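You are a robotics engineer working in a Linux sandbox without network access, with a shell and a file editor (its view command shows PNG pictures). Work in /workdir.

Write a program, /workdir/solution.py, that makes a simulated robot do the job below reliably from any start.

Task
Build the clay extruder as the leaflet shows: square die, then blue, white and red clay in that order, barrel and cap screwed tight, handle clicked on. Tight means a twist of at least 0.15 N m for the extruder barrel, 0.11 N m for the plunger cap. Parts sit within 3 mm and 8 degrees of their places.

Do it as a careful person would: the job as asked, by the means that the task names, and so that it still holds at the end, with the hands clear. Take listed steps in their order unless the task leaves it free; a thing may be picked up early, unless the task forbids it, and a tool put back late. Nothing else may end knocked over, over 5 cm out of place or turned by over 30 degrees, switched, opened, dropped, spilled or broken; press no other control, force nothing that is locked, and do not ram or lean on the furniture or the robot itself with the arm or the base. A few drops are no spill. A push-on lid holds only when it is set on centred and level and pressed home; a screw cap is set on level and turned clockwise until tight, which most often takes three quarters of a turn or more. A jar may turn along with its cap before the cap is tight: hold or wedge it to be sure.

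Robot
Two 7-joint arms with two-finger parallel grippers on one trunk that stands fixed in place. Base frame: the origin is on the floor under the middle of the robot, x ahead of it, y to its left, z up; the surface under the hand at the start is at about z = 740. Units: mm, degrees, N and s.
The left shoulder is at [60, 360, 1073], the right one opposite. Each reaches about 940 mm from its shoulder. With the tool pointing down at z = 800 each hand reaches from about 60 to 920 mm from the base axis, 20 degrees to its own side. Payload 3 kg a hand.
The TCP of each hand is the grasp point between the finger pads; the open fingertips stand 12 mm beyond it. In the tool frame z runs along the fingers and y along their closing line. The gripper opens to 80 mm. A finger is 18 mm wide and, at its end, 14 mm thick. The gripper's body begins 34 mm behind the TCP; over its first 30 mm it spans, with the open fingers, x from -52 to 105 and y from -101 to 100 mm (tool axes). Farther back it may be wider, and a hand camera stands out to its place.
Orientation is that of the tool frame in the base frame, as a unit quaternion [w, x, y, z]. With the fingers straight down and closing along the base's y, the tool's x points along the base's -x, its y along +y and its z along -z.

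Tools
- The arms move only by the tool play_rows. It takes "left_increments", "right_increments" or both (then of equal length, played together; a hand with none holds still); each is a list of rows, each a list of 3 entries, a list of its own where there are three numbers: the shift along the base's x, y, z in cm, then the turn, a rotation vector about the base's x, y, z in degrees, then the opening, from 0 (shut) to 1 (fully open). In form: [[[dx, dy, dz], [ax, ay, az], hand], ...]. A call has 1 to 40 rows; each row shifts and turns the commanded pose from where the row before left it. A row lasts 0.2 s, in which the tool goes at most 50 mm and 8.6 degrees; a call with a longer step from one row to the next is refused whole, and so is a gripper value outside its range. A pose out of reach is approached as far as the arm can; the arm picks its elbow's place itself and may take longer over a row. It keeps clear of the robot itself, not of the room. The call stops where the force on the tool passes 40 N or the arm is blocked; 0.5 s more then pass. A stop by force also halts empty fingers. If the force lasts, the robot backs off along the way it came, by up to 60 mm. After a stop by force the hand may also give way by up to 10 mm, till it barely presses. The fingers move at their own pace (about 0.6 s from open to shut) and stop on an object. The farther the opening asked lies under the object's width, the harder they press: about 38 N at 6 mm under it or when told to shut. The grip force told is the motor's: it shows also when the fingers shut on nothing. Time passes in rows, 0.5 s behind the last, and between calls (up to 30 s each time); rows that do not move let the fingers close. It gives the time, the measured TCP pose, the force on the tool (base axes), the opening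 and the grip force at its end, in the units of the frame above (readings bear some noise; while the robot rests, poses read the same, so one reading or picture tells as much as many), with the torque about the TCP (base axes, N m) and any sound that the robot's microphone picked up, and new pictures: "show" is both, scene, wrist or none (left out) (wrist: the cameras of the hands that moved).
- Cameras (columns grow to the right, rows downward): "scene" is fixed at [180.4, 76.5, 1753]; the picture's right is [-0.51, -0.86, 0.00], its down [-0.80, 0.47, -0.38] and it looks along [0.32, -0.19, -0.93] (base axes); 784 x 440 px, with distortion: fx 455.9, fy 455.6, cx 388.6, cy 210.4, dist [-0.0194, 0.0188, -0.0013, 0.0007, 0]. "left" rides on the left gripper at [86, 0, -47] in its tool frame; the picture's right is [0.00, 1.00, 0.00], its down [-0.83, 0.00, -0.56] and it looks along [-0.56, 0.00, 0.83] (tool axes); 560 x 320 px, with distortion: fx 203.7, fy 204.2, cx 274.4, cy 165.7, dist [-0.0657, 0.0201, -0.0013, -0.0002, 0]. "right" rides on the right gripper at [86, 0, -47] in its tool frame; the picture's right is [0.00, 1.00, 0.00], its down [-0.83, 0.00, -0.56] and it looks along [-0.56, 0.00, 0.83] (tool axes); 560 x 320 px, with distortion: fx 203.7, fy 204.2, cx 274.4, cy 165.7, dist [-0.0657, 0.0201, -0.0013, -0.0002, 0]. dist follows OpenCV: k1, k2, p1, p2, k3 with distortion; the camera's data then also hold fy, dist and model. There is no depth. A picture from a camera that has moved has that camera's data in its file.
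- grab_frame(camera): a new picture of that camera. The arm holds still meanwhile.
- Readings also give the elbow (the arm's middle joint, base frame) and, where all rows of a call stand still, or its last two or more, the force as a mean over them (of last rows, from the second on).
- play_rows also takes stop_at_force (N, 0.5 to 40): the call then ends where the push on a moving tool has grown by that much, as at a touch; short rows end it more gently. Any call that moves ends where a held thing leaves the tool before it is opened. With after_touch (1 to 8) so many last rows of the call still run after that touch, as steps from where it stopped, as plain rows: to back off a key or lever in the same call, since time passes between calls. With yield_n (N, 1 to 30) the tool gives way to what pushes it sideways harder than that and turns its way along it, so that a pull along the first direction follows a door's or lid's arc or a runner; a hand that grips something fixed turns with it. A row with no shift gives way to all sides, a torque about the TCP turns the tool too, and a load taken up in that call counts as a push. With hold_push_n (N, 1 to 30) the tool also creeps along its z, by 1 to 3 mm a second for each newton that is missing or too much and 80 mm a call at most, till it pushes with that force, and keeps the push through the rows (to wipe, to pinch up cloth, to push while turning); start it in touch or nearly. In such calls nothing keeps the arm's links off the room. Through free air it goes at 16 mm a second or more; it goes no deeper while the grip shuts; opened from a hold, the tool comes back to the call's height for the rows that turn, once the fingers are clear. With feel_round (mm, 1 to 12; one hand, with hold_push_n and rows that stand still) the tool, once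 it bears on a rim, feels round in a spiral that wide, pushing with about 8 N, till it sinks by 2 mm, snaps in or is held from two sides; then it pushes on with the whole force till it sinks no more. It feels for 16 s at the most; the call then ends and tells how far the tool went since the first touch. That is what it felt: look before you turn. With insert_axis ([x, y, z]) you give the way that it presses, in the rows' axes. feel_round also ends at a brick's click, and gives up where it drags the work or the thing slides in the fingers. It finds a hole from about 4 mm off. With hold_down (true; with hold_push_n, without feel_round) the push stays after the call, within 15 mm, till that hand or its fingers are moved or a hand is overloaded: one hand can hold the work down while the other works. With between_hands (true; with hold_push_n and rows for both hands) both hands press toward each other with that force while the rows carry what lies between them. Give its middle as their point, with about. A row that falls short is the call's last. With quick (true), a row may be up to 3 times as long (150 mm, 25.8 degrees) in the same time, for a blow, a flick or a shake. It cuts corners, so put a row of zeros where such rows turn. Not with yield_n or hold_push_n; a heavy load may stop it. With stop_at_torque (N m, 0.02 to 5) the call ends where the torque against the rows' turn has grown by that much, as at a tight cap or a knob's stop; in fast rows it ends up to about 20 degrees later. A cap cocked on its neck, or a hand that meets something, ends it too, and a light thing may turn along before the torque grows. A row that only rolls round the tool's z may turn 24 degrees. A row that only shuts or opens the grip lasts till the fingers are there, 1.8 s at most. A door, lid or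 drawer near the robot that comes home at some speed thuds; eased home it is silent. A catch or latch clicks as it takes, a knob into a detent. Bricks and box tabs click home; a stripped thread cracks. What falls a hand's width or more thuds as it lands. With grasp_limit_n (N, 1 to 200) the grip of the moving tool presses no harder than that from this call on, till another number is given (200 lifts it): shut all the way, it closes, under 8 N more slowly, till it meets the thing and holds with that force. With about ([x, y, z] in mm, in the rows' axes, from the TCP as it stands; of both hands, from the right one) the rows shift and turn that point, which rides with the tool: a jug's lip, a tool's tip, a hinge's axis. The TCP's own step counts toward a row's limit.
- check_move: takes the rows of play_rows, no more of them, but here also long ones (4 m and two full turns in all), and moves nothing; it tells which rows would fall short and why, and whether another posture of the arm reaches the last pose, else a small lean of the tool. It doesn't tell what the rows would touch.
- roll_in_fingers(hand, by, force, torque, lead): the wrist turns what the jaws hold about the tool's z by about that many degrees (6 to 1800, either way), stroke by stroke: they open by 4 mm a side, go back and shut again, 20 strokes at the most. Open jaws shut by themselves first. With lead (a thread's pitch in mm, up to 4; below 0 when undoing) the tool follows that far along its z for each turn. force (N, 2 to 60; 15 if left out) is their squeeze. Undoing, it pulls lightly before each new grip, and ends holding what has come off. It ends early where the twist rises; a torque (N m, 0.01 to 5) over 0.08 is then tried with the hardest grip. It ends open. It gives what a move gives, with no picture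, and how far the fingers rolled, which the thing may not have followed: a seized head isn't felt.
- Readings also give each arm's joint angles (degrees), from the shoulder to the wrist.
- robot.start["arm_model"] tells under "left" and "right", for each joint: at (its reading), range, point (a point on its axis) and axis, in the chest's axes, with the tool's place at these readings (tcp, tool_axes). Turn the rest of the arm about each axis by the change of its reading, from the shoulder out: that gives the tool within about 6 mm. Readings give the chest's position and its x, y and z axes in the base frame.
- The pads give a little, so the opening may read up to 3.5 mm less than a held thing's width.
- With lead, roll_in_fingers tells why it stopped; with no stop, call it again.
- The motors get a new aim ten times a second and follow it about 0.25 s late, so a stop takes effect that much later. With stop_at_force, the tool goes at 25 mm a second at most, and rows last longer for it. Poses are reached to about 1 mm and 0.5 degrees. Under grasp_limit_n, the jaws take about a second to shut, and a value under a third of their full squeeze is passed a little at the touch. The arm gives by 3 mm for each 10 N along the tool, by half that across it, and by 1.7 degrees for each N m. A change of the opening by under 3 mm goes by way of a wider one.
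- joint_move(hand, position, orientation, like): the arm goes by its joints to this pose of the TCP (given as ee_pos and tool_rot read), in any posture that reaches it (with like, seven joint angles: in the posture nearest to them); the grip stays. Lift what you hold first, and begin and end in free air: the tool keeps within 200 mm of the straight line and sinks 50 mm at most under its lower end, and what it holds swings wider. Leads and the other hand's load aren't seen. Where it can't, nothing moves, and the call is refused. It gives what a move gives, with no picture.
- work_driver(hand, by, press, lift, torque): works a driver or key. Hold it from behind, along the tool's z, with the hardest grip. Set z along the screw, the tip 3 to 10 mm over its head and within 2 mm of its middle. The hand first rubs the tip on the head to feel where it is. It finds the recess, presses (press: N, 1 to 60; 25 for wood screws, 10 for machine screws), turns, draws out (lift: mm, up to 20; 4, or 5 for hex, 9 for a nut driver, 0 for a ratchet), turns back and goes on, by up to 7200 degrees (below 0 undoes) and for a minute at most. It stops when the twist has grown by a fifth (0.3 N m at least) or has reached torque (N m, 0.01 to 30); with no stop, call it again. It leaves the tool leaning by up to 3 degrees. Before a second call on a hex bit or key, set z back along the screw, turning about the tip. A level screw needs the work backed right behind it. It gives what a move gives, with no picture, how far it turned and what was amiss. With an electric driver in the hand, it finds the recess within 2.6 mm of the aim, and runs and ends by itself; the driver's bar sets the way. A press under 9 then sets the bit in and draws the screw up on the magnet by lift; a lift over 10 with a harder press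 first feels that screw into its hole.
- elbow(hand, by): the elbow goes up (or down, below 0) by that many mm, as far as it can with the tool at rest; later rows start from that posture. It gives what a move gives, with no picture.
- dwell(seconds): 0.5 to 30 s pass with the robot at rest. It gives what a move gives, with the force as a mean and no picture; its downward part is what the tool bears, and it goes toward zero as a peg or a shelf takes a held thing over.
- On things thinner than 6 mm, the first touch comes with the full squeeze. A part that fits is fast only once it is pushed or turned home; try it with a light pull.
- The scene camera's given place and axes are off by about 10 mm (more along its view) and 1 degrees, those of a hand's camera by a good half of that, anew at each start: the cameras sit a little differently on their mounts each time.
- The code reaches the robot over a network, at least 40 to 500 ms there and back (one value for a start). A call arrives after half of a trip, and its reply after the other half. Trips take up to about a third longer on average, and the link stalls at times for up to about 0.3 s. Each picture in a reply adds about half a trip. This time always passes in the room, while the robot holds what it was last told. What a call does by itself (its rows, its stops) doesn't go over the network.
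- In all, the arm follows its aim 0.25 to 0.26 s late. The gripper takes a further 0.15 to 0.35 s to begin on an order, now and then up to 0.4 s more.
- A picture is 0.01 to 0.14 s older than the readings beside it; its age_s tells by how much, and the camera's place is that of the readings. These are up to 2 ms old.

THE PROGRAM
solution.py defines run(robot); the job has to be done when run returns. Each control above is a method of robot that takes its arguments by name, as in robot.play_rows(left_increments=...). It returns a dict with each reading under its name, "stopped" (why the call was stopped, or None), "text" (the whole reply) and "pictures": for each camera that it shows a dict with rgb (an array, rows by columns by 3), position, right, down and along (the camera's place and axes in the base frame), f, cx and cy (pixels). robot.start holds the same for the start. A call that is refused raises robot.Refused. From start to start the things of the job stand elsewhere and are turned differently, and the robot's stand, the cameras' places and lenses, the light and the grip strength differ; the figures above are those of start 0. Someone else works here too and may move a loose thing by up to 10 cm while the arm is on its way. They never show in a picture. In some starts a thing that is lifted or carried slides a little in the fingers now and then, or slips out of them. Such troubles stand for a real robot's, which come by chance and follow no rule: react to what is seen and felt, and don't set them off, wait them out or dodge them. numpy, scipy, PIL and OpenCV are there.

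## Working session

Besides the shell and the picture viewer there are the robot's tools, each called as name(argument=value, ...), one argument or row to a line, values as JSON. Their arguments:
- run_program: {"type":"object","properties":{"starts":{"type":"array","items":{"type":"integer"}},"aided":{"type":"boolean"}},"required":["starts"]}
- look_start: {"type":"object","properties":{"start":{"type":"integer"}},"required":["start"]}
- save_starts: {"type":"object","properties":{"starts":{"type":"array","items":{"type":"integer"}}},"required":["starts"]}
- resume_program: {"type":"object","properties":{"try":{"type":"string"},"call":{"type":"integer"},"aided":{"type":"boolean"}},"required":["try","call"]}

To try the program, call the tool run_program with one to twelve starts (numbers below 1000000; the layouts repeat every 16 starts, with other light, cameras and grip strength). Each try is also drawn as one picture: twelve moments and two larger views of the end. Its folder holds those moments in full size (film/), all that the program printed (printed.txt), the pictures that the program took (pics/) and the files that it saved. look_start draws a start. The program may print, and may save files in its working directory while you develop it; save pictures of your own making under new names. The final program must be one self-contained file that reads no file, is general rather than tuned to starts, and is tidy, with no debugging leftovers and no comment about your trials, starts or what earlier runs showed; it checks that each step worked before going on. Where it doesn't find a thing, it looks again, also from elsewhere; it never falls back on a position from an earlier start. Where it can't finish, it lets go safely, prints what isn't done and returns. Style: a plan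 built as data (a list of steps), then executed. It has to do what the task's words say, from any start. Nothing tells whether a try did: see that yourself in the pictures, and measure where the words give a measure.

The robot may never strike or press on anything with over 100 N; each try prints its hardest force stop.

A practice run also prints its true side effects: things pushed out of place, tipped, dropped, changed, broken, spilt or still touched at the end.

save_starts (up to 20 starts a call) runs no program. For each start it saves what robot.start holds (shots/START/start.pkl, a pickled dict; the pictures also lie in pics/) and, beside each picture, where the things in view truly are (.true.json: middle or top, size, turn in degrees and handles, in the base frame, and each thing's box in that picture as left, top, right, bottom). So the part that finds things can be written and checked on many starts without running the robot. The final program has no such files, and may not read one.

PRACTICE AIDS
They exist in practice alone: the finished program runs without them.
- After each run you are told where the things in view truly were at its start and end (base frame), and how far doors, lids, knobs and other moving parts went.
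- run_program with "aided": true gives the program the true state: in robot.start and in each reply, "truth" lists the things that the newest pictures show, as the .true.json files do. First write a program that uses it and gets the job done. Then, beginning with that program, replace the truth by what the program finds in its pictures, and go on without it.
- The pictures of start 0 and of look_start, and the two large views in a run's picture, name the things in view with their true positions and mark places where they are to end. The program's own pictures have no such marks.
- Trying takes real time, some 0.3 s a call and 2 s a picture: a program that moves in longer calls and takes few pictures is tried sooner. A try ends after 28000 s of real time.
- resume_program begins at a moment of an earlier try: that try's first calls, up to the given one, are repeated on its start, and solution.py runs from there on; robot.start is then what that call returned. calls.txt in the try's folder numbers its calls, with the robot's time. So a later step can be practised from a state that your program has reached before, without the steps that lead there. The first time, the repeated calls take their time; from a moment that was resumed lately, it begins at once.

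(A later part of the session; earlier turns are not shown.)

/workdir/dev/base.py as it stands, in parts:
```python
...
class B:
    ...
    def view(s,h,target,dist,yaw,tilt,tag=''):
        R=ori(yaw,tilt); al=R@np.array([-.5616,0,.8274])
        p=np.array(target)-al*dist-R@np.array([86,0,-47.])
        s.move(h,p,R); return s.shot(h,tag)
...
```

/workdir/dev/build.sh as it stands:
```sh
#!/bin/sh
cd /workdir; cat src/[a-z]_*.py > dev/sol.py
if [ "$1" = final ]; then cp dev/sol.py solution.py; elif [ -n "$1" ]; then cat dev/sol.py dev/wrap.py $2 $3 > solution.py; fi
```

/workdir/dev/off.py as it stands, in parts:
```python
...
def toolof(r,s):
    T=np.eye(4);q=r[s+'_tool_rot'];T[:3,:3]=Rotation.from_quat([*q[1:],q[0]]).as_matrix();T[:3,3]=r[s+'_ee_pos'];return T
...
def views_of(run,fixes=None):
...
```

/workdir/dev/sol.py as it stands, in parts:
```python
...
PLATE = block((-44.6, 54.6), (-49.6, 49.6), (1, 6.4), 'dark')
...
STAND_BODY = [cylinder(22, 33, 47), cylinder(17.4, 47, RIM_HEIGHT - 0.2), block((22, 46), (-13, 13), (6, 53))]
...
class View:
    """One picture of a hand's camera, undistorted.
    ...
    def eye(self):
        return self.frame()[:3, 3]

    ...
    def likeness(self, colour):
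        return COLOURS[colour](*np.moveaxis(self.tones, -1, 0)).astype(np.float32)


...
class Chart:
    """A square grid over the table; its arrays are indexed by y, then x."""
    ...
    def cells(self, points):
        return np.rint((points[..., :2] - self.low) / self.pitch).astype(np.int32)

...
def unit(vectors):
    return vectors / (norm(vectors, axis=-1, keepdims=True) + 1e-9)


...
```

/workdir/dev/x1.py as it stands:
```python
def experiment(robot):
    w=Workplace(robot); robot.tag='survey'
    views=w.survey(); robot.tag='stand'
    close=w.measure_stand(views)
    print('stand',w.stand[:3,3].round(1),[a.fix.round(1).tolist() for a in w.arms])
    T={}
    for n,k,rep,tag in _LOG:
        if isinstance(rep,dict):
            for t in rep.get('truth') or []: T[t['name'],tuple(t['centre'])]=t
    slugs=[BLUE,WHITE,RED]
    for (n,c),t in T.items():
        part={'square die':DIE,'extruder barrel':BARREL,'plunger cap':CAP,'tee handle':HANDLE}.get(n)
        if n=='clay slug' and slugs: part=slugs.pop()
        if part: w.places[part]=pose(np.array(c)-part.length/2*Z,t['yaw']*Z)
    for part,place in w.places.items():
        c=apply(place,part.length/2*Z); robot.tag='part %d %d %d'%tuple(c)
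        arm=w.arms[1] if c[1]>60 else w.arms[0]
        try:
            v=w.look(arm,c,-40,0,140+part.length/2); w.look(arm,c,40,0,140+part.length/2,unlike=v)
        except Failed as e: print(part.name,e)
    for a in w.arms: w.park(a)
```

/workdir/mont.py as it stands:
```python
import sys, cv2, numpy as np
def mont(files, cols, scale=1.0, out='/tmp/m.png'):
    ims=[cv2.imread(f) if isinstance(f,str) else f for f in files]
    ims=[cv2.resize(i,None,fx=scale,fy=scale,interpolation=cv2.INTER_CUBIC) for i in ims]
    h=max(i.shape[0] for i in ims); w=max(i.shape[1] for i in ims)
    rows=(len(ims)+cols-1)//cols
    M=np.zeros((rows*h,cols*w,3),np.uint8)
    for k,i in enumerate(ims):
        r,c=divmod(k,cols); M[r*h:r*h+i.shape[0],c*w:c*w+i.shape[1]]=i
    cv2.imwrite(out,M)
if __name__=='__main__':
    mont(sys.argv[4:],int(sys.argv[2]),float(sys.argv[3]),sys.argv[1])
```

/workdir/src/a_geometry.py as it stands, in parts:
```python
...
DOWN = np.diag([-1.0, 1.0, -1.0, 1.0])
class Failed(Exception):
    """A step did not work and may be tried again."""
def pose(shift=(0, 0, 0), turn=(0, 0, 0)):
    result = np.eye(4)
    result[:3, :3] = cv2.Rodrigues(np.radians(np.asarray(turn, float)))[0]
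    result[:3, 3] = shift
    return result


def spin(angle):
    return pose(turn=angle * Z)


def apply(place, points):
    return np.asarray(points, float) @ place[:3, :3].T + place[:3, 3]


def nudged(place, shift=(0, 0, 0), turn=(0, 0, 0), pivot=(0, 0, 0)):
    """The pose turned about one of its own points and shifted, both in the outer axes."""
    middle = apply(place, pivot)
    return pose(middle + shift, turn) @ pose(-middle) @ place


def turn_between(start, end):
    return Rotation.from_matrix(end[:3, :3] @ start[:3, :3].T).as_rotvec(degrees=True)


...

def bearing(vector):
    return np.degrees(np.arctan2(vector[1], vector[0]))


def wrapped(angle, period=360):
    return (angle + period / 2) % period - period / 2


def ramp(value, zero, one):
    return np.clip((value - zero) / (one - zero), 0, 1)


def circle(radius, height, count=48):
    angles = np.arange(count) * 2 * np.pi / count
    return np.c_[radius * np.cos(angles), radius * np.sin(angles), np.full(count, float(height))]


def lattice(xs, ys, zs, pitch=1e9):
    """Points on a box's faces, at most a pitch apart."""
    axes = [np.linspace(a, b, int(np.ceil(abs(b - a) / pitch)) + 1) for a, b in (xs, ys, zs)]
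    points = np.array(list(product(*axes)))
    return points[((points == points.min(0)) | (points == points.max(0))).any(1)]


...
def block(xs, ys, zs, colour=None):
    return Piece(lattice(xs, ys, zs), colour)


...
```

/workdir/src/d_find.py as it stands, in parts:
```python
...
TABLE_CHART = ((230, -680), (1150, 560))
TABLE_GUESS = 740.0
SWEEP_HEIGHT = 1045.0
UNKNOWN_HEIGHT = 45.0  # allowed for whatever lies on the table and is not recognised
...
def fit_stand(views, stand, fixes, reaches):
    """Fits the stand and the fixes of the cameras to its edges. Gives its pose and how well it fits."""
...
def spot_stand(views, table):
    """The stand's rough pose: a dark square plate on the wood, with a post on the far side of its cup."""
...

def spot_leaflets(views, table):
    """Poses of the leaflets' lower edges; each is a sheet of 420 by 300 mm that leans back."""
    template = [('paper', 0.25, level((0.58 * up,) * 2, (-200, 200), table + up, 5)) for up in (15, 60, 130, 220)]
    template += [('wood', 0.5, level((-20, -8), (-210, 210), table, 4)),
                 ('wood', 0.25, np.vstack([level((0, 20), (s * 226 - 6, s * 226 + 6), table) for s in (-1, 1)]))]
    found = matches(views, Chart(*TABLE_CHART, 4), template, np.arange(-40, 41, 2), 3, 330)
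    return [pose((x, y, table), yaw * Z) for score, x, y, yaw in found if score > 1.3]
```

```bash
cd /workdir
cat > src/e_motion.py <<'E'
# ---------------------------------------------------------------------------- moving

FULL_OPENING = 80.0
HAND_POINTS = np.vstack([
    lattice((-19, 19), (-101, 101), (-35, -35), 17), lattice((-27, 27), (-101, 101), (-62, -90), 17),
    lattice((-53, -28), (-20, 20), (-85, -45), 14),                                    # plug
    lattice((74, 92), (-22, 22), (-84, -45), 15), lattice((106, 106), (-22, 22), (-84, -62), 15),    # camera
    lattice((45, 60), (-10, 10), (-80, -58), 15),                                      # its stalk
    lattice((-80, -25), (-75, 75), (-150, -105), 17), circle(48, -100, 18), circle(50, -150, 18),
    circle(55, -200, 18)])
BALL = np.vstack([circle(np.sin(a), -np.cos(a), max(1, int(20 * np.sin(a)))) for a in np.radians([0, 20, 40, 60, 85])])


def finger_points(opening):
    points = np.vstack([lattice((-9, 9), (0, 14), (12, 12), 3.5), lattice((-9, 9), (0, 15), (-6, 3), 5),
                        lattice((-10, 10), (5, 23), (-15, -15), 5), lattice((-11, 11), (8, 30), (-25, -25), 5)])
    points[:, 1] += opening / 2
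    return np.vstack([points, points * (1, -1, 1)])


def carried(tools, points):
    return points @ tools[:, :3, :3].transpose(0, 2, 1) + tools[:, None, :3, 3]


def raised(place, height):
    return pose(height * Z) @ place


def facing(yaw, pitch=0):
    """The tool pointing down, its camera on the side of -x at yaw 0, and pitched camera down."""
    return spin(yaw) @ pose(turn=-pitch * Y) @ DOWN


class Relief:
    """The heights of all that stands on the table, grown by a narrow, a middling and a wide margin."""
    chart = Chart(*TABLE_CHART, 2)

    def __init__(self, ground, backdrop, wall, things):
        self.wall = wall
        self.heights = np.full(backdrop.shape, ground, np.float32)
        for pieces, place in things:
            for piece in pieces:
                corners, layer = apply(place, piece.corners), np.zeros_like(self.heights)
                cv2.fillConvexPoly(layer, cv2.convexHull(self.chart.cells(corners)), float(corners[:, 2].max()))
                np.maximum(self.heights, layer, out=self.heights)
        everything = np.maximum(self.heights, backdrop)
        self.heights = np.where(backdrop > ground + UNKNOWN_HEIGHT + 1, everything, self.heights)
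        self.for_fingers = [self.grown(self.heights, margin) + 1.5 for margin in (2, 6, 12)]
        self.for_body = [self.grown(everything, margin) + lift for margin, lift in ((12, 6), (20, 8), (32, 9))]

    def grown(self, heights, margin):
        size = 2 * int(margin / self.chart.pitch) + 1
        return cv2.dilate(heights, cv2.getStructuringElement(cv2.MORPH_ELLIPSE, (size, size)))

    def room(self, fingers, body, headroom=0.0):
        """For each set of points, how many of the three margins it keeps."""
        def above(heights, points):
            return (points[..., 2] > self.chart.read(heights, points) + headroom).all(1)
        return np.sum([above(fine, fingers) & above(coarse, body) & (body[..., 1].min(1) > self.wall + margin)
                       for fine, coarse, margin in zip(self.for_fingers, self.for_body, (12, 20, 32))], 0)


class Linkage:
    """An arm's kinematics, for many postures at once."""

    def __init__(self, start, side):
        model = start['arm_model'][side]
        chest = np.eye(4)
        chest[:3] = np.c_[np.transpose(start['chest axes']), start['chest position']]
        self.at, self.range = np.array(model['at']), np.array(model['range'])
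        self.points, self.axes = apply(chest, model['point']), np.array(model['axis']) @ chest[:3, :3].T
        self.axes /= norm(self.axes, axis=1, keepdims=True)
        self.tool = np.eye(4)
        self.tool[:3] = np.c_[chest[:3, :3] @ np.transpose(model['tool_axes']), apply(chest, model['tcp'])]
        self.screws = np.zeros((7, 4, 4))
        for screw, point, axis in zip(self.screws, self.points, self.axes):
            screw[:3] = np.c_[np.cross(np.eye(3), axis), np.cross(point, axis)]
        self.inward = -np.sign(self.points[0, 1] * self.axes[5, 1])

    def frames(self, joints):
        """The tool's poses, and the joints' points and axes."""
        moved, points, axes = np.tile(np.eye(4), (len(joints), 1, 1)), [], []
        for angle, screw, point, axis in zip(np.radians(joints - self.at).T, self.screws, self.points, self.axes):
            points.append(moved[:, :3, :3] @ point + moved[:, :3, 3])
            axes.append(moved[:, :3, :3] @ axis)
            angle = angle[:, None, None]
            moved = moved @ (np.eye(4) + np.sin(angle) * screw + (1 - np.cos(angle)) * screw @ screw)
        return moved @ self.tool, np.stack(points, 1), np.stack(axes, 1)

    def solve(self, tools, start=(0, 15, 0, 110, 0, 55, 0)):
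        """Joint angles for the poses, with the third one kept: at 0 the elbow is upright. NaN out of reach."""
        joints, used = np.tile(np.array(start, float), (len(tools), 1)), [0, 1, 3, 4, 5]
        for _ in range(16):
            now, points, axes = self.frames(joints)
            miss = np.c_[(tools - now)[:, :3, 3] / 300, (tools - now)[:, :3, 2]]
            rates = np.concatenate([np.cross(axes, now[:, None, :3, 3] - points) / 300,
                                    np.cross(axes, now[:, None, :3, 2])], 2)[:, used]
            step = np.linalg.solve(rates @ rates.transpose(0, 2, 1) + 1e-3 * np.eye(5), rates @ miss[..., None])[..., 0]
            joints[:, used] += np.degrees(step) / np.maximum(1, abs(step).max(1, keepdims=True) / 0.4)
        now, _, axes = self.frames(joints)
        roll = np.arctan2((np.cross(now[:, :3, 0], tools[:, :3, 0]) * axes[:, 6]).sum(1),
                          (now[:, :3, 0] * tools[:, :3, 0]).sum(1))
        middle = self.range[6].mean()
        joints[:, 6] = middle + wrapped(joints[:, 6] + np.degrees(roll) - middle)
        joints[norm(miss, axis=1) > 0.005] = np.nan
        return joints

    def strain(self, joints, relief, opening, headroom=0.0, load=None):
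        """How awkward each posture is: infinite where a joint is near its end or something is in the way."""
        cost, reached = np.full(len(joints), np.inf), ~np.isnan(joints).any(1)
        joints = joints[reached]
        tools, points, axes = self.frames(joints)
        wrist, inner, forearm = points[:, 5], self.inward * axes[:, 5], -axes[:, 4]
        balls = [(wrist, 52), (wrist + 80 * inner, 50), (wrist + 80 * inner + 80 * forearm, 45),
                 (wrist + 40 * inner + 160 * forearm, 55), (wrist + 240 * forearm, 60), (points[:, 3], 130)]
        body = [carried(tools, HAND_POINTS)] + [centre[:, None] + radius * BALL for centre, radius in balls]
        fingers = [carried(tools, finger_points(opening))]
        if load is not None:
            body.append(carried(tools, load))
        room = relief.room(np.concatenate(fingers, 1), np.concatenate(body, 1), headroom)
        lean = np.degrees(np.arccos(np.clip(-tools[:, 2, 2], -1, 1)))
        # Left of each limit: the joints' ends, the stretched elbow, and the wrist in line with the forearm.
        spare = np.c_[np.minimum(joints - self.range[:, 0], self.range[:, 1] - joints) - 7,
                      joints[:, 3] - 38, joints[:, 5] - 18, 100 - abs(joints[:, 4]), 52 - lean]
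        cost[reached] = np.where(spare.min(1) > 0, np.array([np.inf, 5, 1.5, 0])[room] + (lean / 20) ** 1.5
                                 + 2 * ramp(spare[:, :9], 20, 0).sum(1), np.inf)
        return cost


class Arm:
    """One arm with its hand and camera. readings is shared between the arms."""

    def __init__(self, robot, side, readings):
        self.robot, self.side, self.readings = robot, side, readings
        self.linkage = Linkage(robot.start, side)
        self.opening = FULL_OPENING
        self.part = self.held = None       # what it holds, and that part's pose in the tool's frame
        self.fix = np.zeros(9)
        self.mount = inv(self.tool) @ View(robot.start['pictures'][side], self.tool, FULL_OPENING, self.fix).given

    def read(self, name):
        return np.array(self.readings[f'{self.side}_{name}'], float)

    @property
    def tool(self):
        w, x, y, z = self.read('tool_rot')
        return pose(self.read('ee_pos'), Rotation.from_quat([x, y, z, w]).as_rotvec(degrees=True))

    @property
    def width(self):
        return float(self.read('grip_width'))

    def picture(self):
        return View(self.robot.grab_frame(camera=self.side)['pictures'][self.side], self.tool, self.width, self.fix)

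    def strain(self, tools, relief, opening, headroom=0.0):
        return self.linkage.strain(self.linkage.solve(np.array(tools)), relief, opening, headroom)

    def route(self, goal, relief):
        """A free way to the goal: how far to rise, and postures to swing through, the last one over the goal."""
        tool, joints = self.tool, self.read('joint angles')
        heights = np.arange(min(tool[2, 3], goal[2, 3]), max(tool[2, 3], goal[2, 3], 1090) + 30, 15)
        rises, sinks = np.maximum(heights - tool[2, 3], 0), np.maximum(heights - goal[2, 3], 0)
        starts = self.linkage.solve(np.array([raised(tool, rise) for rise in rises]), joints)
        starts[:, 6] = joints[6] + wrapped(starts[:, 6] - joints[6])
        ends = self.linkage.solve(np.array([raised(goal, sink) for sink in sinks]))
        load = apply(self.held, np.vstack([p.corners[::6] for p in self.part.pieces])) if self.part else None
        for arch, k in product((0, 10, 25), range(len(heights))):
            corners = [starts[k], (starts[k] + ends[k]) / 2 - arch * np.eye(7)[1], ends[k]]
            if np.isnan(corners).any():
                continue
            way = np.vstack([np.linspace(a, b, int(abs((b - a) * (3, 3, 2, 3, 1, 1, 0.6)).max() / 2.5) + 2)
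                             for a, b in zip(corners, corners[1:])])
            cost = self.linkage.strain(way, relief, max(self.opening, self.width), 10, load)
            leaving = np.arange(len(way)) < (len(way) / 4 if rises[k] > 100 else 0)
            if np.isfinite(cost[~(leaving & np.logical_and.accumulate(np.isinf(cost)))]).all():
                return rises[k], corners[1:] if arch else corners[2:], sinks[k]
        return None

    def call(self, control, **arguments):
        reply = getattr(self.robot, control)(**arguments)
        self.readings.update(reply)
        if self.part and self.width < 4:
            name, self.part = self.part.name, None
            raise Failed(f'the {name} slipped out of the fingers')
        return reply

    def play(self, tools, **options):
        rows = [[((b - a)[:3, 3] / 10).tolist(), turn_between(a, b).tolist(), self.opening / FULL_OPENING]
                for a, b in zip([self.tool, *tools], tools)]
        return self.call('play_rows', **{f'{self.side}_increments': rows}, **options)

    def glide(self, goal, step=10.0, **options):
        """Goes straight to a pose nearby."""
        start = self.tool
        shift, turn = (goal - start)[:3, 3], turn_between(start, goal)
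        count = int(max(1, min(40, np.ceil(norm(shift) / step)), np.ceil(norm(turn) / 6)))
        return self.play([nudged(start, shift * k / count, turn * k / count) for k in range(1, count + 1)], **options)

    def swing(self, tool, joints):
        x, y, z, w = Rotation.from_matrix(tool[:3, :3]).as_quat()
        return self.call('joint_move', hand=self.side, position=tool[:3, 3].tolist(), orientation=[w, x, y, z],
                         like=joints.tolist())

    def follow(self, goal, rise, postures, sink):
        def check(reply):
            if reply['stopped']:
                raise Failed(f"the {self.side} arm was stopped: {reply['stopped']}")
        if rise > 2 or not self.part and abs(self.width - self.opening) > 3:
            check(self.glide(raised(self.tool, rise), 25))
        for joints in postures[:-1]:
            check(self.swing(self.linkage.frames(joints[None])[0][0], joints))
        check(self.swing(raised(goal, sink), postures[-1]))
        if sink > 2:
            check(self.glide(goal, 20))
        if norm((goal - self.tool)[:3, 3]) > 8 or norm(turn_between(self.tool, goal)) > 4:
            raise Failed(f'the {self.side} arm fell short')

    def settle(self, goal, tolerance, point=(0, 0, 0)):
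        """Trims the pose till that point of the tool is right: the joints stick by about a millimetre."""
        for _ in range(8):
            tool = self.tool
            miss, turn = apply(goal, point) - apply(tool, point), turn_between(tool, goal)
            if norm(miss[:2]) < tolerance and abs(miss[2]) < 2 * tolerance and norm(turn) < 1:
                return
            self.glide(nudged(tool, 0.8 * miss, 0.7 * turn, point))

    def set_opening(self, opening, squeeze=200):
        self.opening = min(opening, FULL_OPENING)
        self.play([self.tool] * 3, grasp_limit_n=squeeze)


E
cat > src/f_cell.py <<'E'
# ---------------------------------------------------------------------------- the workplace

class Workplace:
    """What is known of the table, and the ways to look at it and to move over it."""

    def __init__(self, robot):
        readings = dict(robot.start)
        self.robot, self.arms = robot, [Arm(robot, side, readings) for side in ('right', 'left')]
        self.table, self.wall = TABLE_GUESS, -525.0
        self.backdrop = np.full(Relief.chart.size[::-1], SWEEP_HEIGHT - 35, np.float32)
        self.stand = self.bare = None
        self.fixtures = {}     # name -> (pieces, pose) of the things that are not to be picked up
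        self.places = {}       # part -> pose, as last seen

    def things(self, without=None):
        return [*self.fixtures.values()] + [(p.pieces, place) for p, place in self.places.items() if p is not without]

    def relief(self, without=None, more=()):
        return Relief(self.table, self.backdrop, self.wall, self.things(without) + list(more))

    def map_table(self, views):
        """Maps the bare wood and the wall, and bounds the heights of leaflets and things unknown."""
        chart = Relief.chart
        wood, seen = chart.layer(views, [view.likeness('wood') for view in views], self.table)
        self.bare, self.wall = (wood > 0.6) & (seen > 0.1), spot_wall(views, self.stand)
        self.backdrop = np.where(wood > 0.3, self.table, self.table + UNKNOWN_HEIGHT).astype(np.float32)
        grid = np.stack(np.meshgrid(*[np.arange(n) for n in chart.size]), -1) * chart.pitch + chart.low
        for leaflet in spot_leaflets(views, self.table):
            back, side = np.moveaxis((grid - leaflet[:2, 3]) @ leaflet[:2, :2], -1, 0)
            sheet = np.where((abs(side) < 220) & (back < 200), self.table + np.minimum(1.8 * (back + 6), 275), 0)
            np.maximum(self.backdrop, sheet, out=self.backdrop)

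    def go(self, arm, goals, relief):
        """Goes to the first of the poses to which there is a free way, the other arm being out of it."""
        for other in self.arms:
            if other is not arm:
                self.park(other)
        self.travel(arm, goals, relief)

    def travel(self, arm, goals, relief):
        for goal in goals:
            route = arm.route(goal, relief)
            if route:
                with suppress(self.robot.Refused):
                    return arm.follow(goal, *route)
        raise Failed(f'no free way for the {arm.side} arm')

    def park(self, arm):
        home = pose((430, 0.97 * arm.linkage.points[0, 1], 1080)) @ DOWN
        if norm((arm.tool - home)[:3, 3]) > 10:
            self.travel(arm, [home], self.relief(arm.part))

    def look(self, arm, target, yaw=0, pitch=0, distance=150, relief=None, unlike=None):
        """A picture of the target, from the free viewpoint that is nearest to the one wished for.

        With unlike, an earlier view, the new one is from another direction.
        """
        relief = relief or self.relief()
        options = np.array(list(product(np.arange(-180, 180, 20), (-34, -17, 0, 15, 30, 45), (1, 1.2, 1.5, 2, 2.6))))
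        tools = np.array([facing(yaw + a, b) for a, b, _ in options])
        cameras = tools @ arm.mount @ pose(arm.fix[:3])
        sights = -cameras[:, :3, 2]
        tools[:, :3, 3] = target + sights * distance * options[:, 2:] - cameras[:, :3, 3]
        cost = (arm.strain(tools, relief, FULL_OPENING, 15) / 2 + abs(options[:, 0]) / 40
                + abs(options[:, 1] - pitch) / 12 + 5 * (options[:, 2] - 1))
        lines = target + sights[:, None] * np.arange(25, distance, 5)[:, None]
        cost += 8 * (lines[..., 2] < relief.chart.read(relief.for_fingers[1], lines)).any(1)
        if unlike:
            cost += 6 * ramp(np.degrees(np.arccos(np.clip(sights @ unit(unlike.eye - target), -1, 1))), 40, 15)
        arm.opening = FULL_OPENING
        self.go(arm, [tools[k] for k in np.argsort(cost)[:25] if cost[k] < np.inf], relief)
        return arm.picture()

    def survey(self):
        """Pictures of the whole table from high over it."""
        right, left = self.arms
        line, relief, views = [(440, -20), (600, -15), (740, 0)], self.relief(), []
        for arm, y, spots in ((right, -340, line), (right, -110, line[::-1]), (left, 140, line[::-1])):
            arm.opening = FULL_OPENING
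            for x, pitch in spots:
                self.go(arm, [pose((x, y, SWEEP_HEIGHT)) @ facing(0, pitch)], relief)
                views.append(arm.picture())
        return views

    def measure_stand(self, views):
        """Finds the stand and, from close pictures of it, where each hand's camera truly sits."""
        fixes = [arm.fix for arm in self.arms]
        self.stand, score = spot_stand(views, self.table)
        if score < 0.35:
            raise Failed('the stand is not in sight')
        self.stand, _ = fit_stand(views, self.stand, fixes, (5, 4, 3, 2))
        self.map_table(views)
        self.fixtures['unseen parts'] = [block((-2e3, 2e3), (-2e3, 2e3), (0, 120))], self.stand
        relief, close = self.relief(), []
        for arm in self.arms[::-1]:
            middle = bearing(self.stand[:3, 3] - arm.linkage.points[0]) - 45 * np.sign(arm.linkage.points[0, 1])
            for yaw, pitch, distance in ((120, 0, 190), (60, -34, 210), (0, 15, 220), (-60, -17, 190), (-120, 0, 190)):
                close.append(self.look(arm, apply(self.stand, 50 * Z), middle + yaw, pitch, distance, relief))
                self.stand, _ = fit_stand(views + close, self.stand, fixes, (6, 3))
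        self.stand, fit = fit_stand(views + close, self.stand, fixes, (3, 2, 1.5, 1.5))
        self.fixtures = {'stand': ([PLATE] + STAND_BODY, self.stand)}
        return close


E
python3 - <<'E'
p='/workdir/src/a_geometry.py';s=open(p).read()
s=s.replace("def bearing(vector)","def unit(vector):\n    return vector / norm(vector)\n\n\ndef bearing(vector)")
open(p,'w').write(s)
p='/workdir/src/d_find.py';s=open(p).read()
s=s.replace("def spot_leaflets",'''def spot_wall(views, stand):
    """The y at which the wood ends on the right."""
    chart = Chart((stand[0, 3] - 200, -760), (stand[0, 3] + 150, -480), 2)
    warmth = chart.layer(views, [view.tones @ np.float32([0.3, 1, -1]) for view in views], stand[2, 3])[0]
    profile = np.median(warmth, axis=1)
    return chart.point(0, np.argmax(profile[6:] - profile[:-6]) + 3)[1]


def spot_leaflets''')
open(p,'w').write(s)
E
dev/build.sh dev dev/x1.py
cat > dev/t4.py <<'E'
from off import *
for f in ['013_start7','015_start10']+[f'016_start{s}' for s in (17,18,19,22,25,27,28,31)]:
    L,V,fx=views_of(f)
    st,_=spot_stand(V[:9],740);st,_=fit_stand(V[:9],st,list(fx.values()),(5,4,3,2))
    o=[]
    for side in('left','right'):
        K=Linkage(L[0][2],side);R=[r for n,k,r,t in L if n=='play_rows']
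        q=np.array([r[side+'_joint angles'] for r in R]);T=np.array([toolof(r,side) for r in R])
        F,P,A=K.frames(q);t=time.time();q2=K.solve(T)
        o.append((abs(F-T)[:,:3,3].max().round(1),abs(F-T)[:,:3,:3].max().round(3),abs(P[:,3]-[r[side+'_elbow'] for r in R]).max().round(1),int(np.isnan(q2[:,0]).sum()),np.nanmax(abs(K.frames(q2)[0]-T)).round(2),K.inward))
    print(f,round(st[1,3]),spot_wall(V[:9],st),np.array(o).tolist())
E
cd dev; python3 t4.py
```

```text
013_start7 -142 -654.0 [[0.9, 0.003, 4.5, 0.0, 0.0, -1.0], [0.9, 0.003, 4.8, 0.0, 0.04, 1.0]]
015_start10 -77 -588.0 [[1.2, 0.003, 3.6, 0.0, 0.12, -1.0], [1.0, 0.003, 4.2, 0.0, 0.02, 1.0]]
016_start17 -26 -538.0 [[1.5, 0.003, 4.9, 0.0, 0.0, -1.0], [1.6, 0.003, 4.4, 0.0, 0.15, 1.0]]
016_start18 -36 -550.0 [[1.2, 0.003, 4.5, 0.0, 0.0, -1.0], [1.4, 0.003, 5.4, 0.0, 0.02, 1.0]]
016_start19 -25 -536.0 [[1.1, 0.003, 3.5, 0.0, 0.04, -1.0], [1.4, 0.003, 4.0, 0.0, 0.03, 1.0]]
016_start22 -24 -534.0 [[0.8, 0.003, 4.1, 0.0, 0.02, -1.0], [1.3, 0.003, 4.1, 0.0, 0.04, 1.0]]
016_start25 -67 -578.0 [[0.9, 0.003, 5.5, 0.0, 0.15, -1.0], [1.0, 0.003, 3.6, 0.0, 0.15, 1.0]]
016_start27 -128 -640.0 [[1.2, 0.004, 4.2, 0.0, 0.02, -1.0], [1.3, 0.004, 5.4, 0.0, 0.02, 1.0]]
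016_start28 -82 -594.0 [[0.9, 0.003, 4.4, 0.0, 0.03, -1.0], [1.3, 0.003, 5.7, 0.0, 0.0, 1.0]]
016_start31 -81 -592.0 [[1.0, 0.003, 4.1, 0.0, 0.02, -1.0], [1.0, 0.003, 4.2, 0.0, 0.03, 1.0]]
```

```bash
cd /workdir; ls; wc -l src/*.py dev/*.py; cat dev/build.sh
```

```text
dev
mont.py
pics
runs
shots
solution.py
src
start0
   130 src/a_geometry.py
    45 src/b_things.py
   231 src/c_sight.py
    55 src/d_find.py
   232 src/e_motion.py
   104 src/f_cell.py
     2 src/z_run.py
    54 dev/base.py
    27 dev/e1.py
    18 dev/e10.py
    32 dev/e2.py
    21 dev/e3.py
    17 dev/e4.py
    28 dev/e5.py
    10 dev/e6.py
     9 dev/e7.py
    16 dev/e8.py
    19 dev/e9.py
    33 dev/m1.py
    22 dev/m2.py
    15 dev/m3.py
    56 dev/m4.py
    31 dev/m5.py
    41 dev/off.py
   799 dev/sol.py
    12 dev/t1.py
    10 dev/t2.py
     7 dev/t3.py
    11 dev/t4.py
    36 dev/wrap.py
    21 dev/x1.py
  2144 total
#!/bin/sh
cd /workdir; cat src/[a-z]_*.py > dev/sol.py
if [ "$1" = final ]; then cp dev/sol.py solution.py; elif [ -n "$1" ]; then cat dev/sol.py dev/wrap.py $2 $3 > solution.py; fi
```

```bash
cd /workdir; cat src/a_geometry.py src/b_things.py
```

```text
"""Builds the clay extruder: square die, barrel, blue, white and red clay, cap, handle.

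Lengths are in mm, angles in degrees. A pose is a 4 x 4 matrix; a part's own frame has its
origin in the middle of its foot and z along its axis.
"""
from contextlib import suppress
from dataclasses import dataclass
from itertools import product

import cv2
import numpy as np
from numpy.linalg import inv, norm
from scipy.optimize import least_squares
from scipy.spatial import ConvexHull
from scipy.spatial.transform import Rotation

# ---------------------------------------------------------------------------- geometry

X, Y, Z = np.eye(3)
DOWN = np.diag([-1.0, 1.0, -1.0, 1.0])


class Failed(Exception):
    """A step did not work and may be tried again."""


def pose(shift=(0, 0, 0), turn=(0, 0, 0)):
    result = np.eye(4)
    result[:3, :3] = cv2.Rodrigues(np.radians(np.asarray(turn, float)))[0]
    result[:3, 3] = shift
    return result


def spin(angle):
    return pose(turn=angle * Z)


def apply(place, points):
    return np.asarray(points, float) @ place[:3, :3].T + place[:3, 3]


def nudged(place, shift=(0, 0, 0), turn=(0, 0, 0), pivot=(0, 0, 0)):
    """The pose turned about one of its own points and shifted, both in the outer axes."""
    middle = apply(place, pivot)
    return pose(middle + shift, turn) @ pose(-middle) @ place


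def turn_between(start, end):
    return Rotation.from_matrix(end[:3, :3] @ start[:3, :3].T).as_rotvec(degrees=True)


def swing(start, end):
    """The shortest turn that takes one unit vector to another."""
    axis = np.cross(start, end)
    return axis / max(norm(axis), 1e-9) * np.degrees(np.arctan2(norm(axis), start @ end))


def tilt(place):
    return np.degrees(np.arccos(np.clip(place[2, 2], -1, 1)))


def unit(vector):
    return vector / norm(vector)


def bearing(vector):
    return np.degrees(np.arctan2(vector[1], vector[0]))


def wrapped(angle, period=360):
    return (angle + period / 2) % period - period / 2


def ramp(value, zero, one):
    return np.clip((value - zero) / (one - zero), 0, 1)


def circle(radius, height, count=48):
    angles = np.arange(count) * 2 * np.pi / count
    return np.c_[radius * np.cos(angles), radius * np.sin(angles), np.full(count, float(height))]


def lattice(xs, ys, zs, pitch=1e9):
    """Points on a box's faces, at most a pitch apart."""
    axes = [np.linspace(a, b, int(np.ceil(abs(b - a) / pitch)) + 1) for a, b in (xs, ys, zs)]
    points = np.array(list(product(*axes)))
    return points[((points == points.min(0)) | (points == points.max(0))).any(1)]


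class Piece:
    """A convex piece of a thing. A flat one is a mere mark: it has edges and hides nothing."""

    def __init__(self, corners, colour=None):
        self.corners, self.colour = corners, colour
        self.flat = np.linalg.matrix_rank(corners - corners[0], 1e-6) < 3
        if not self.flat:
            self.planes = np.unique(ConvexHull(corners).equations.round(6), axis=0)

    def holds(self, points):
        return (points @ self.planes[:, :3].T + self.planes[:, 3] <= 0).all(-1)

    def cuts(self, eye, points, margin=0.0, until=1.0):
        """Which of the lines of sight from the eye to the points pass through the piece."""
        rate = (points - eye) @ self.planes[:, :3].T
        reached = (margin - self.planes[:, :3] @ eye - self.planes[:, 3]) / np.where(rate == 0, 1e-9, rate)
        enters = np.where(rate < 0, reached, 0).max(1)
        return enters < np.minimum(np.where(rate >= 0, reached, np.inf).min(1), until)


def cylinder(radius, foot, top, colour=None, bevel=0.0, place=np.eye(4)):
    rings = [(radius - bevel, foot), (radius, foot + bevel), (radius, top - bevel), (radius - bevel, top)]
    return Piece(apply(place, np.vstack([circle(*ring) for ring in sorted(set(rings))])), colour)


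def block(xs, ys, zs, colour=None):
    return Piece(lattice(xs, ys, zs), colour)


def disc(radius, height):
    return Piece(circle(radius, height))


def finger(opening, sign):
    """The pad and the shank of one finger, in the tool's frame."""
    def across(near, far):
        return sign * (opening / 2 + near), sign * (opening / 2 + far)
    shank = np.vstack([lattice((-9, 9), across(3, 16), (-6, -6)), lattice((-11, 11), across(8, 30), (-45, -25))])
    return [block((-9, 9), across(0, 14), (-6, 12)), Piece(shank)]


# ---------------------------------------------------------------------------- the things

LYING = pose(turn=90 * Y)


@dataclass(frozen=True, eq=False)
class Part:
    name: str
    colour: str
    pieces: list
    length: float
    stances: list          # how it may rest: (pose over the ground, yaw after which it repeats)
    period: float = 0      # yaw after which it looks the same; 0 for a round part
    two_ended: bool = False
    grip_height: float = 0
    grip_width: float = 0
    max_pitch: float = 0   # of the fingers against its axis
    squeeze: float = 200


def slug(colour):
    return Part(colour + ' clay', colour, [cylinder(9.5, 0, 20, colour, 0.8)], 20,
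                [(pose(), 0), (pose(9.5 * Z) @ LYING, 180)],
                two_ended=True, grip_height=21, grip_width=19, max_pitch=60, squeeze=25)


DIE = Part('square die', 'brass', [cylinder(13, 0, 6, 'brass', 0.3), block((-4, 4), (-4, 4), (6, 6))], 6,
           [(pose(), 90)], period=90, two_ended=True, grip_height=14, grip_width=26, max_pitch=30)
BARREL = Part('barrel', 'green', [cylinder(12.9, 0, 105, 'green', 0.5)], 105,
              [(pose(), 0), (pose(13 * Z) @ LYING, 180)], grip_height=90, grip_width=26, max_pitch=60)
BLUE, WHITE, RED = slug('blue'), slug('white'), slug('red')
CAP = Part('cap', 'teal', [cylinder(18, 0, 17, 'teal', 1), cylinder(5, 17, 70, 'steel'),
                           cylinder(8, 70, 74.5, 'steel'), cylinder(3, 74.5, 83, 'steel')], 83,
           [(pose(), 0), (pose(18 * Z) @ LYING, 360)], grip_height=57, grip_width=10, max_pitch=45)
HANDLE = Part('handle', 'black', [cylinder(10, 0, 20, 'black', 1), cylinder(5.5, -35, 35, 'black', 1, pose(14 * Z) @ LYING)],
              20, [(pose(), 180)], period=180, grip_height=18, grip_width=20, max_pitch=15)
PARTS = [DIE, BARREL, BLUE, WHITE, RED, CAP, HANDLE]

# The stand's frame lies on the table under its cup, with x toward the post.
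PLATE = block((-44.6, 54.6), (-49.6, 49.6), (1, 6.4), 'dark')
RIM_HEIGHT = 56.0
RIM = [disc(17.45, RIM_HEIGHT), disc(14.84, RIM_HEIGHT)]
STAND_BODY = [cylinder(22, 33, 47), cylinder(17.4, 47, RIM_HEIGHT - 0.2), block((22, 46), (-13, 13), (6, 53))]
```

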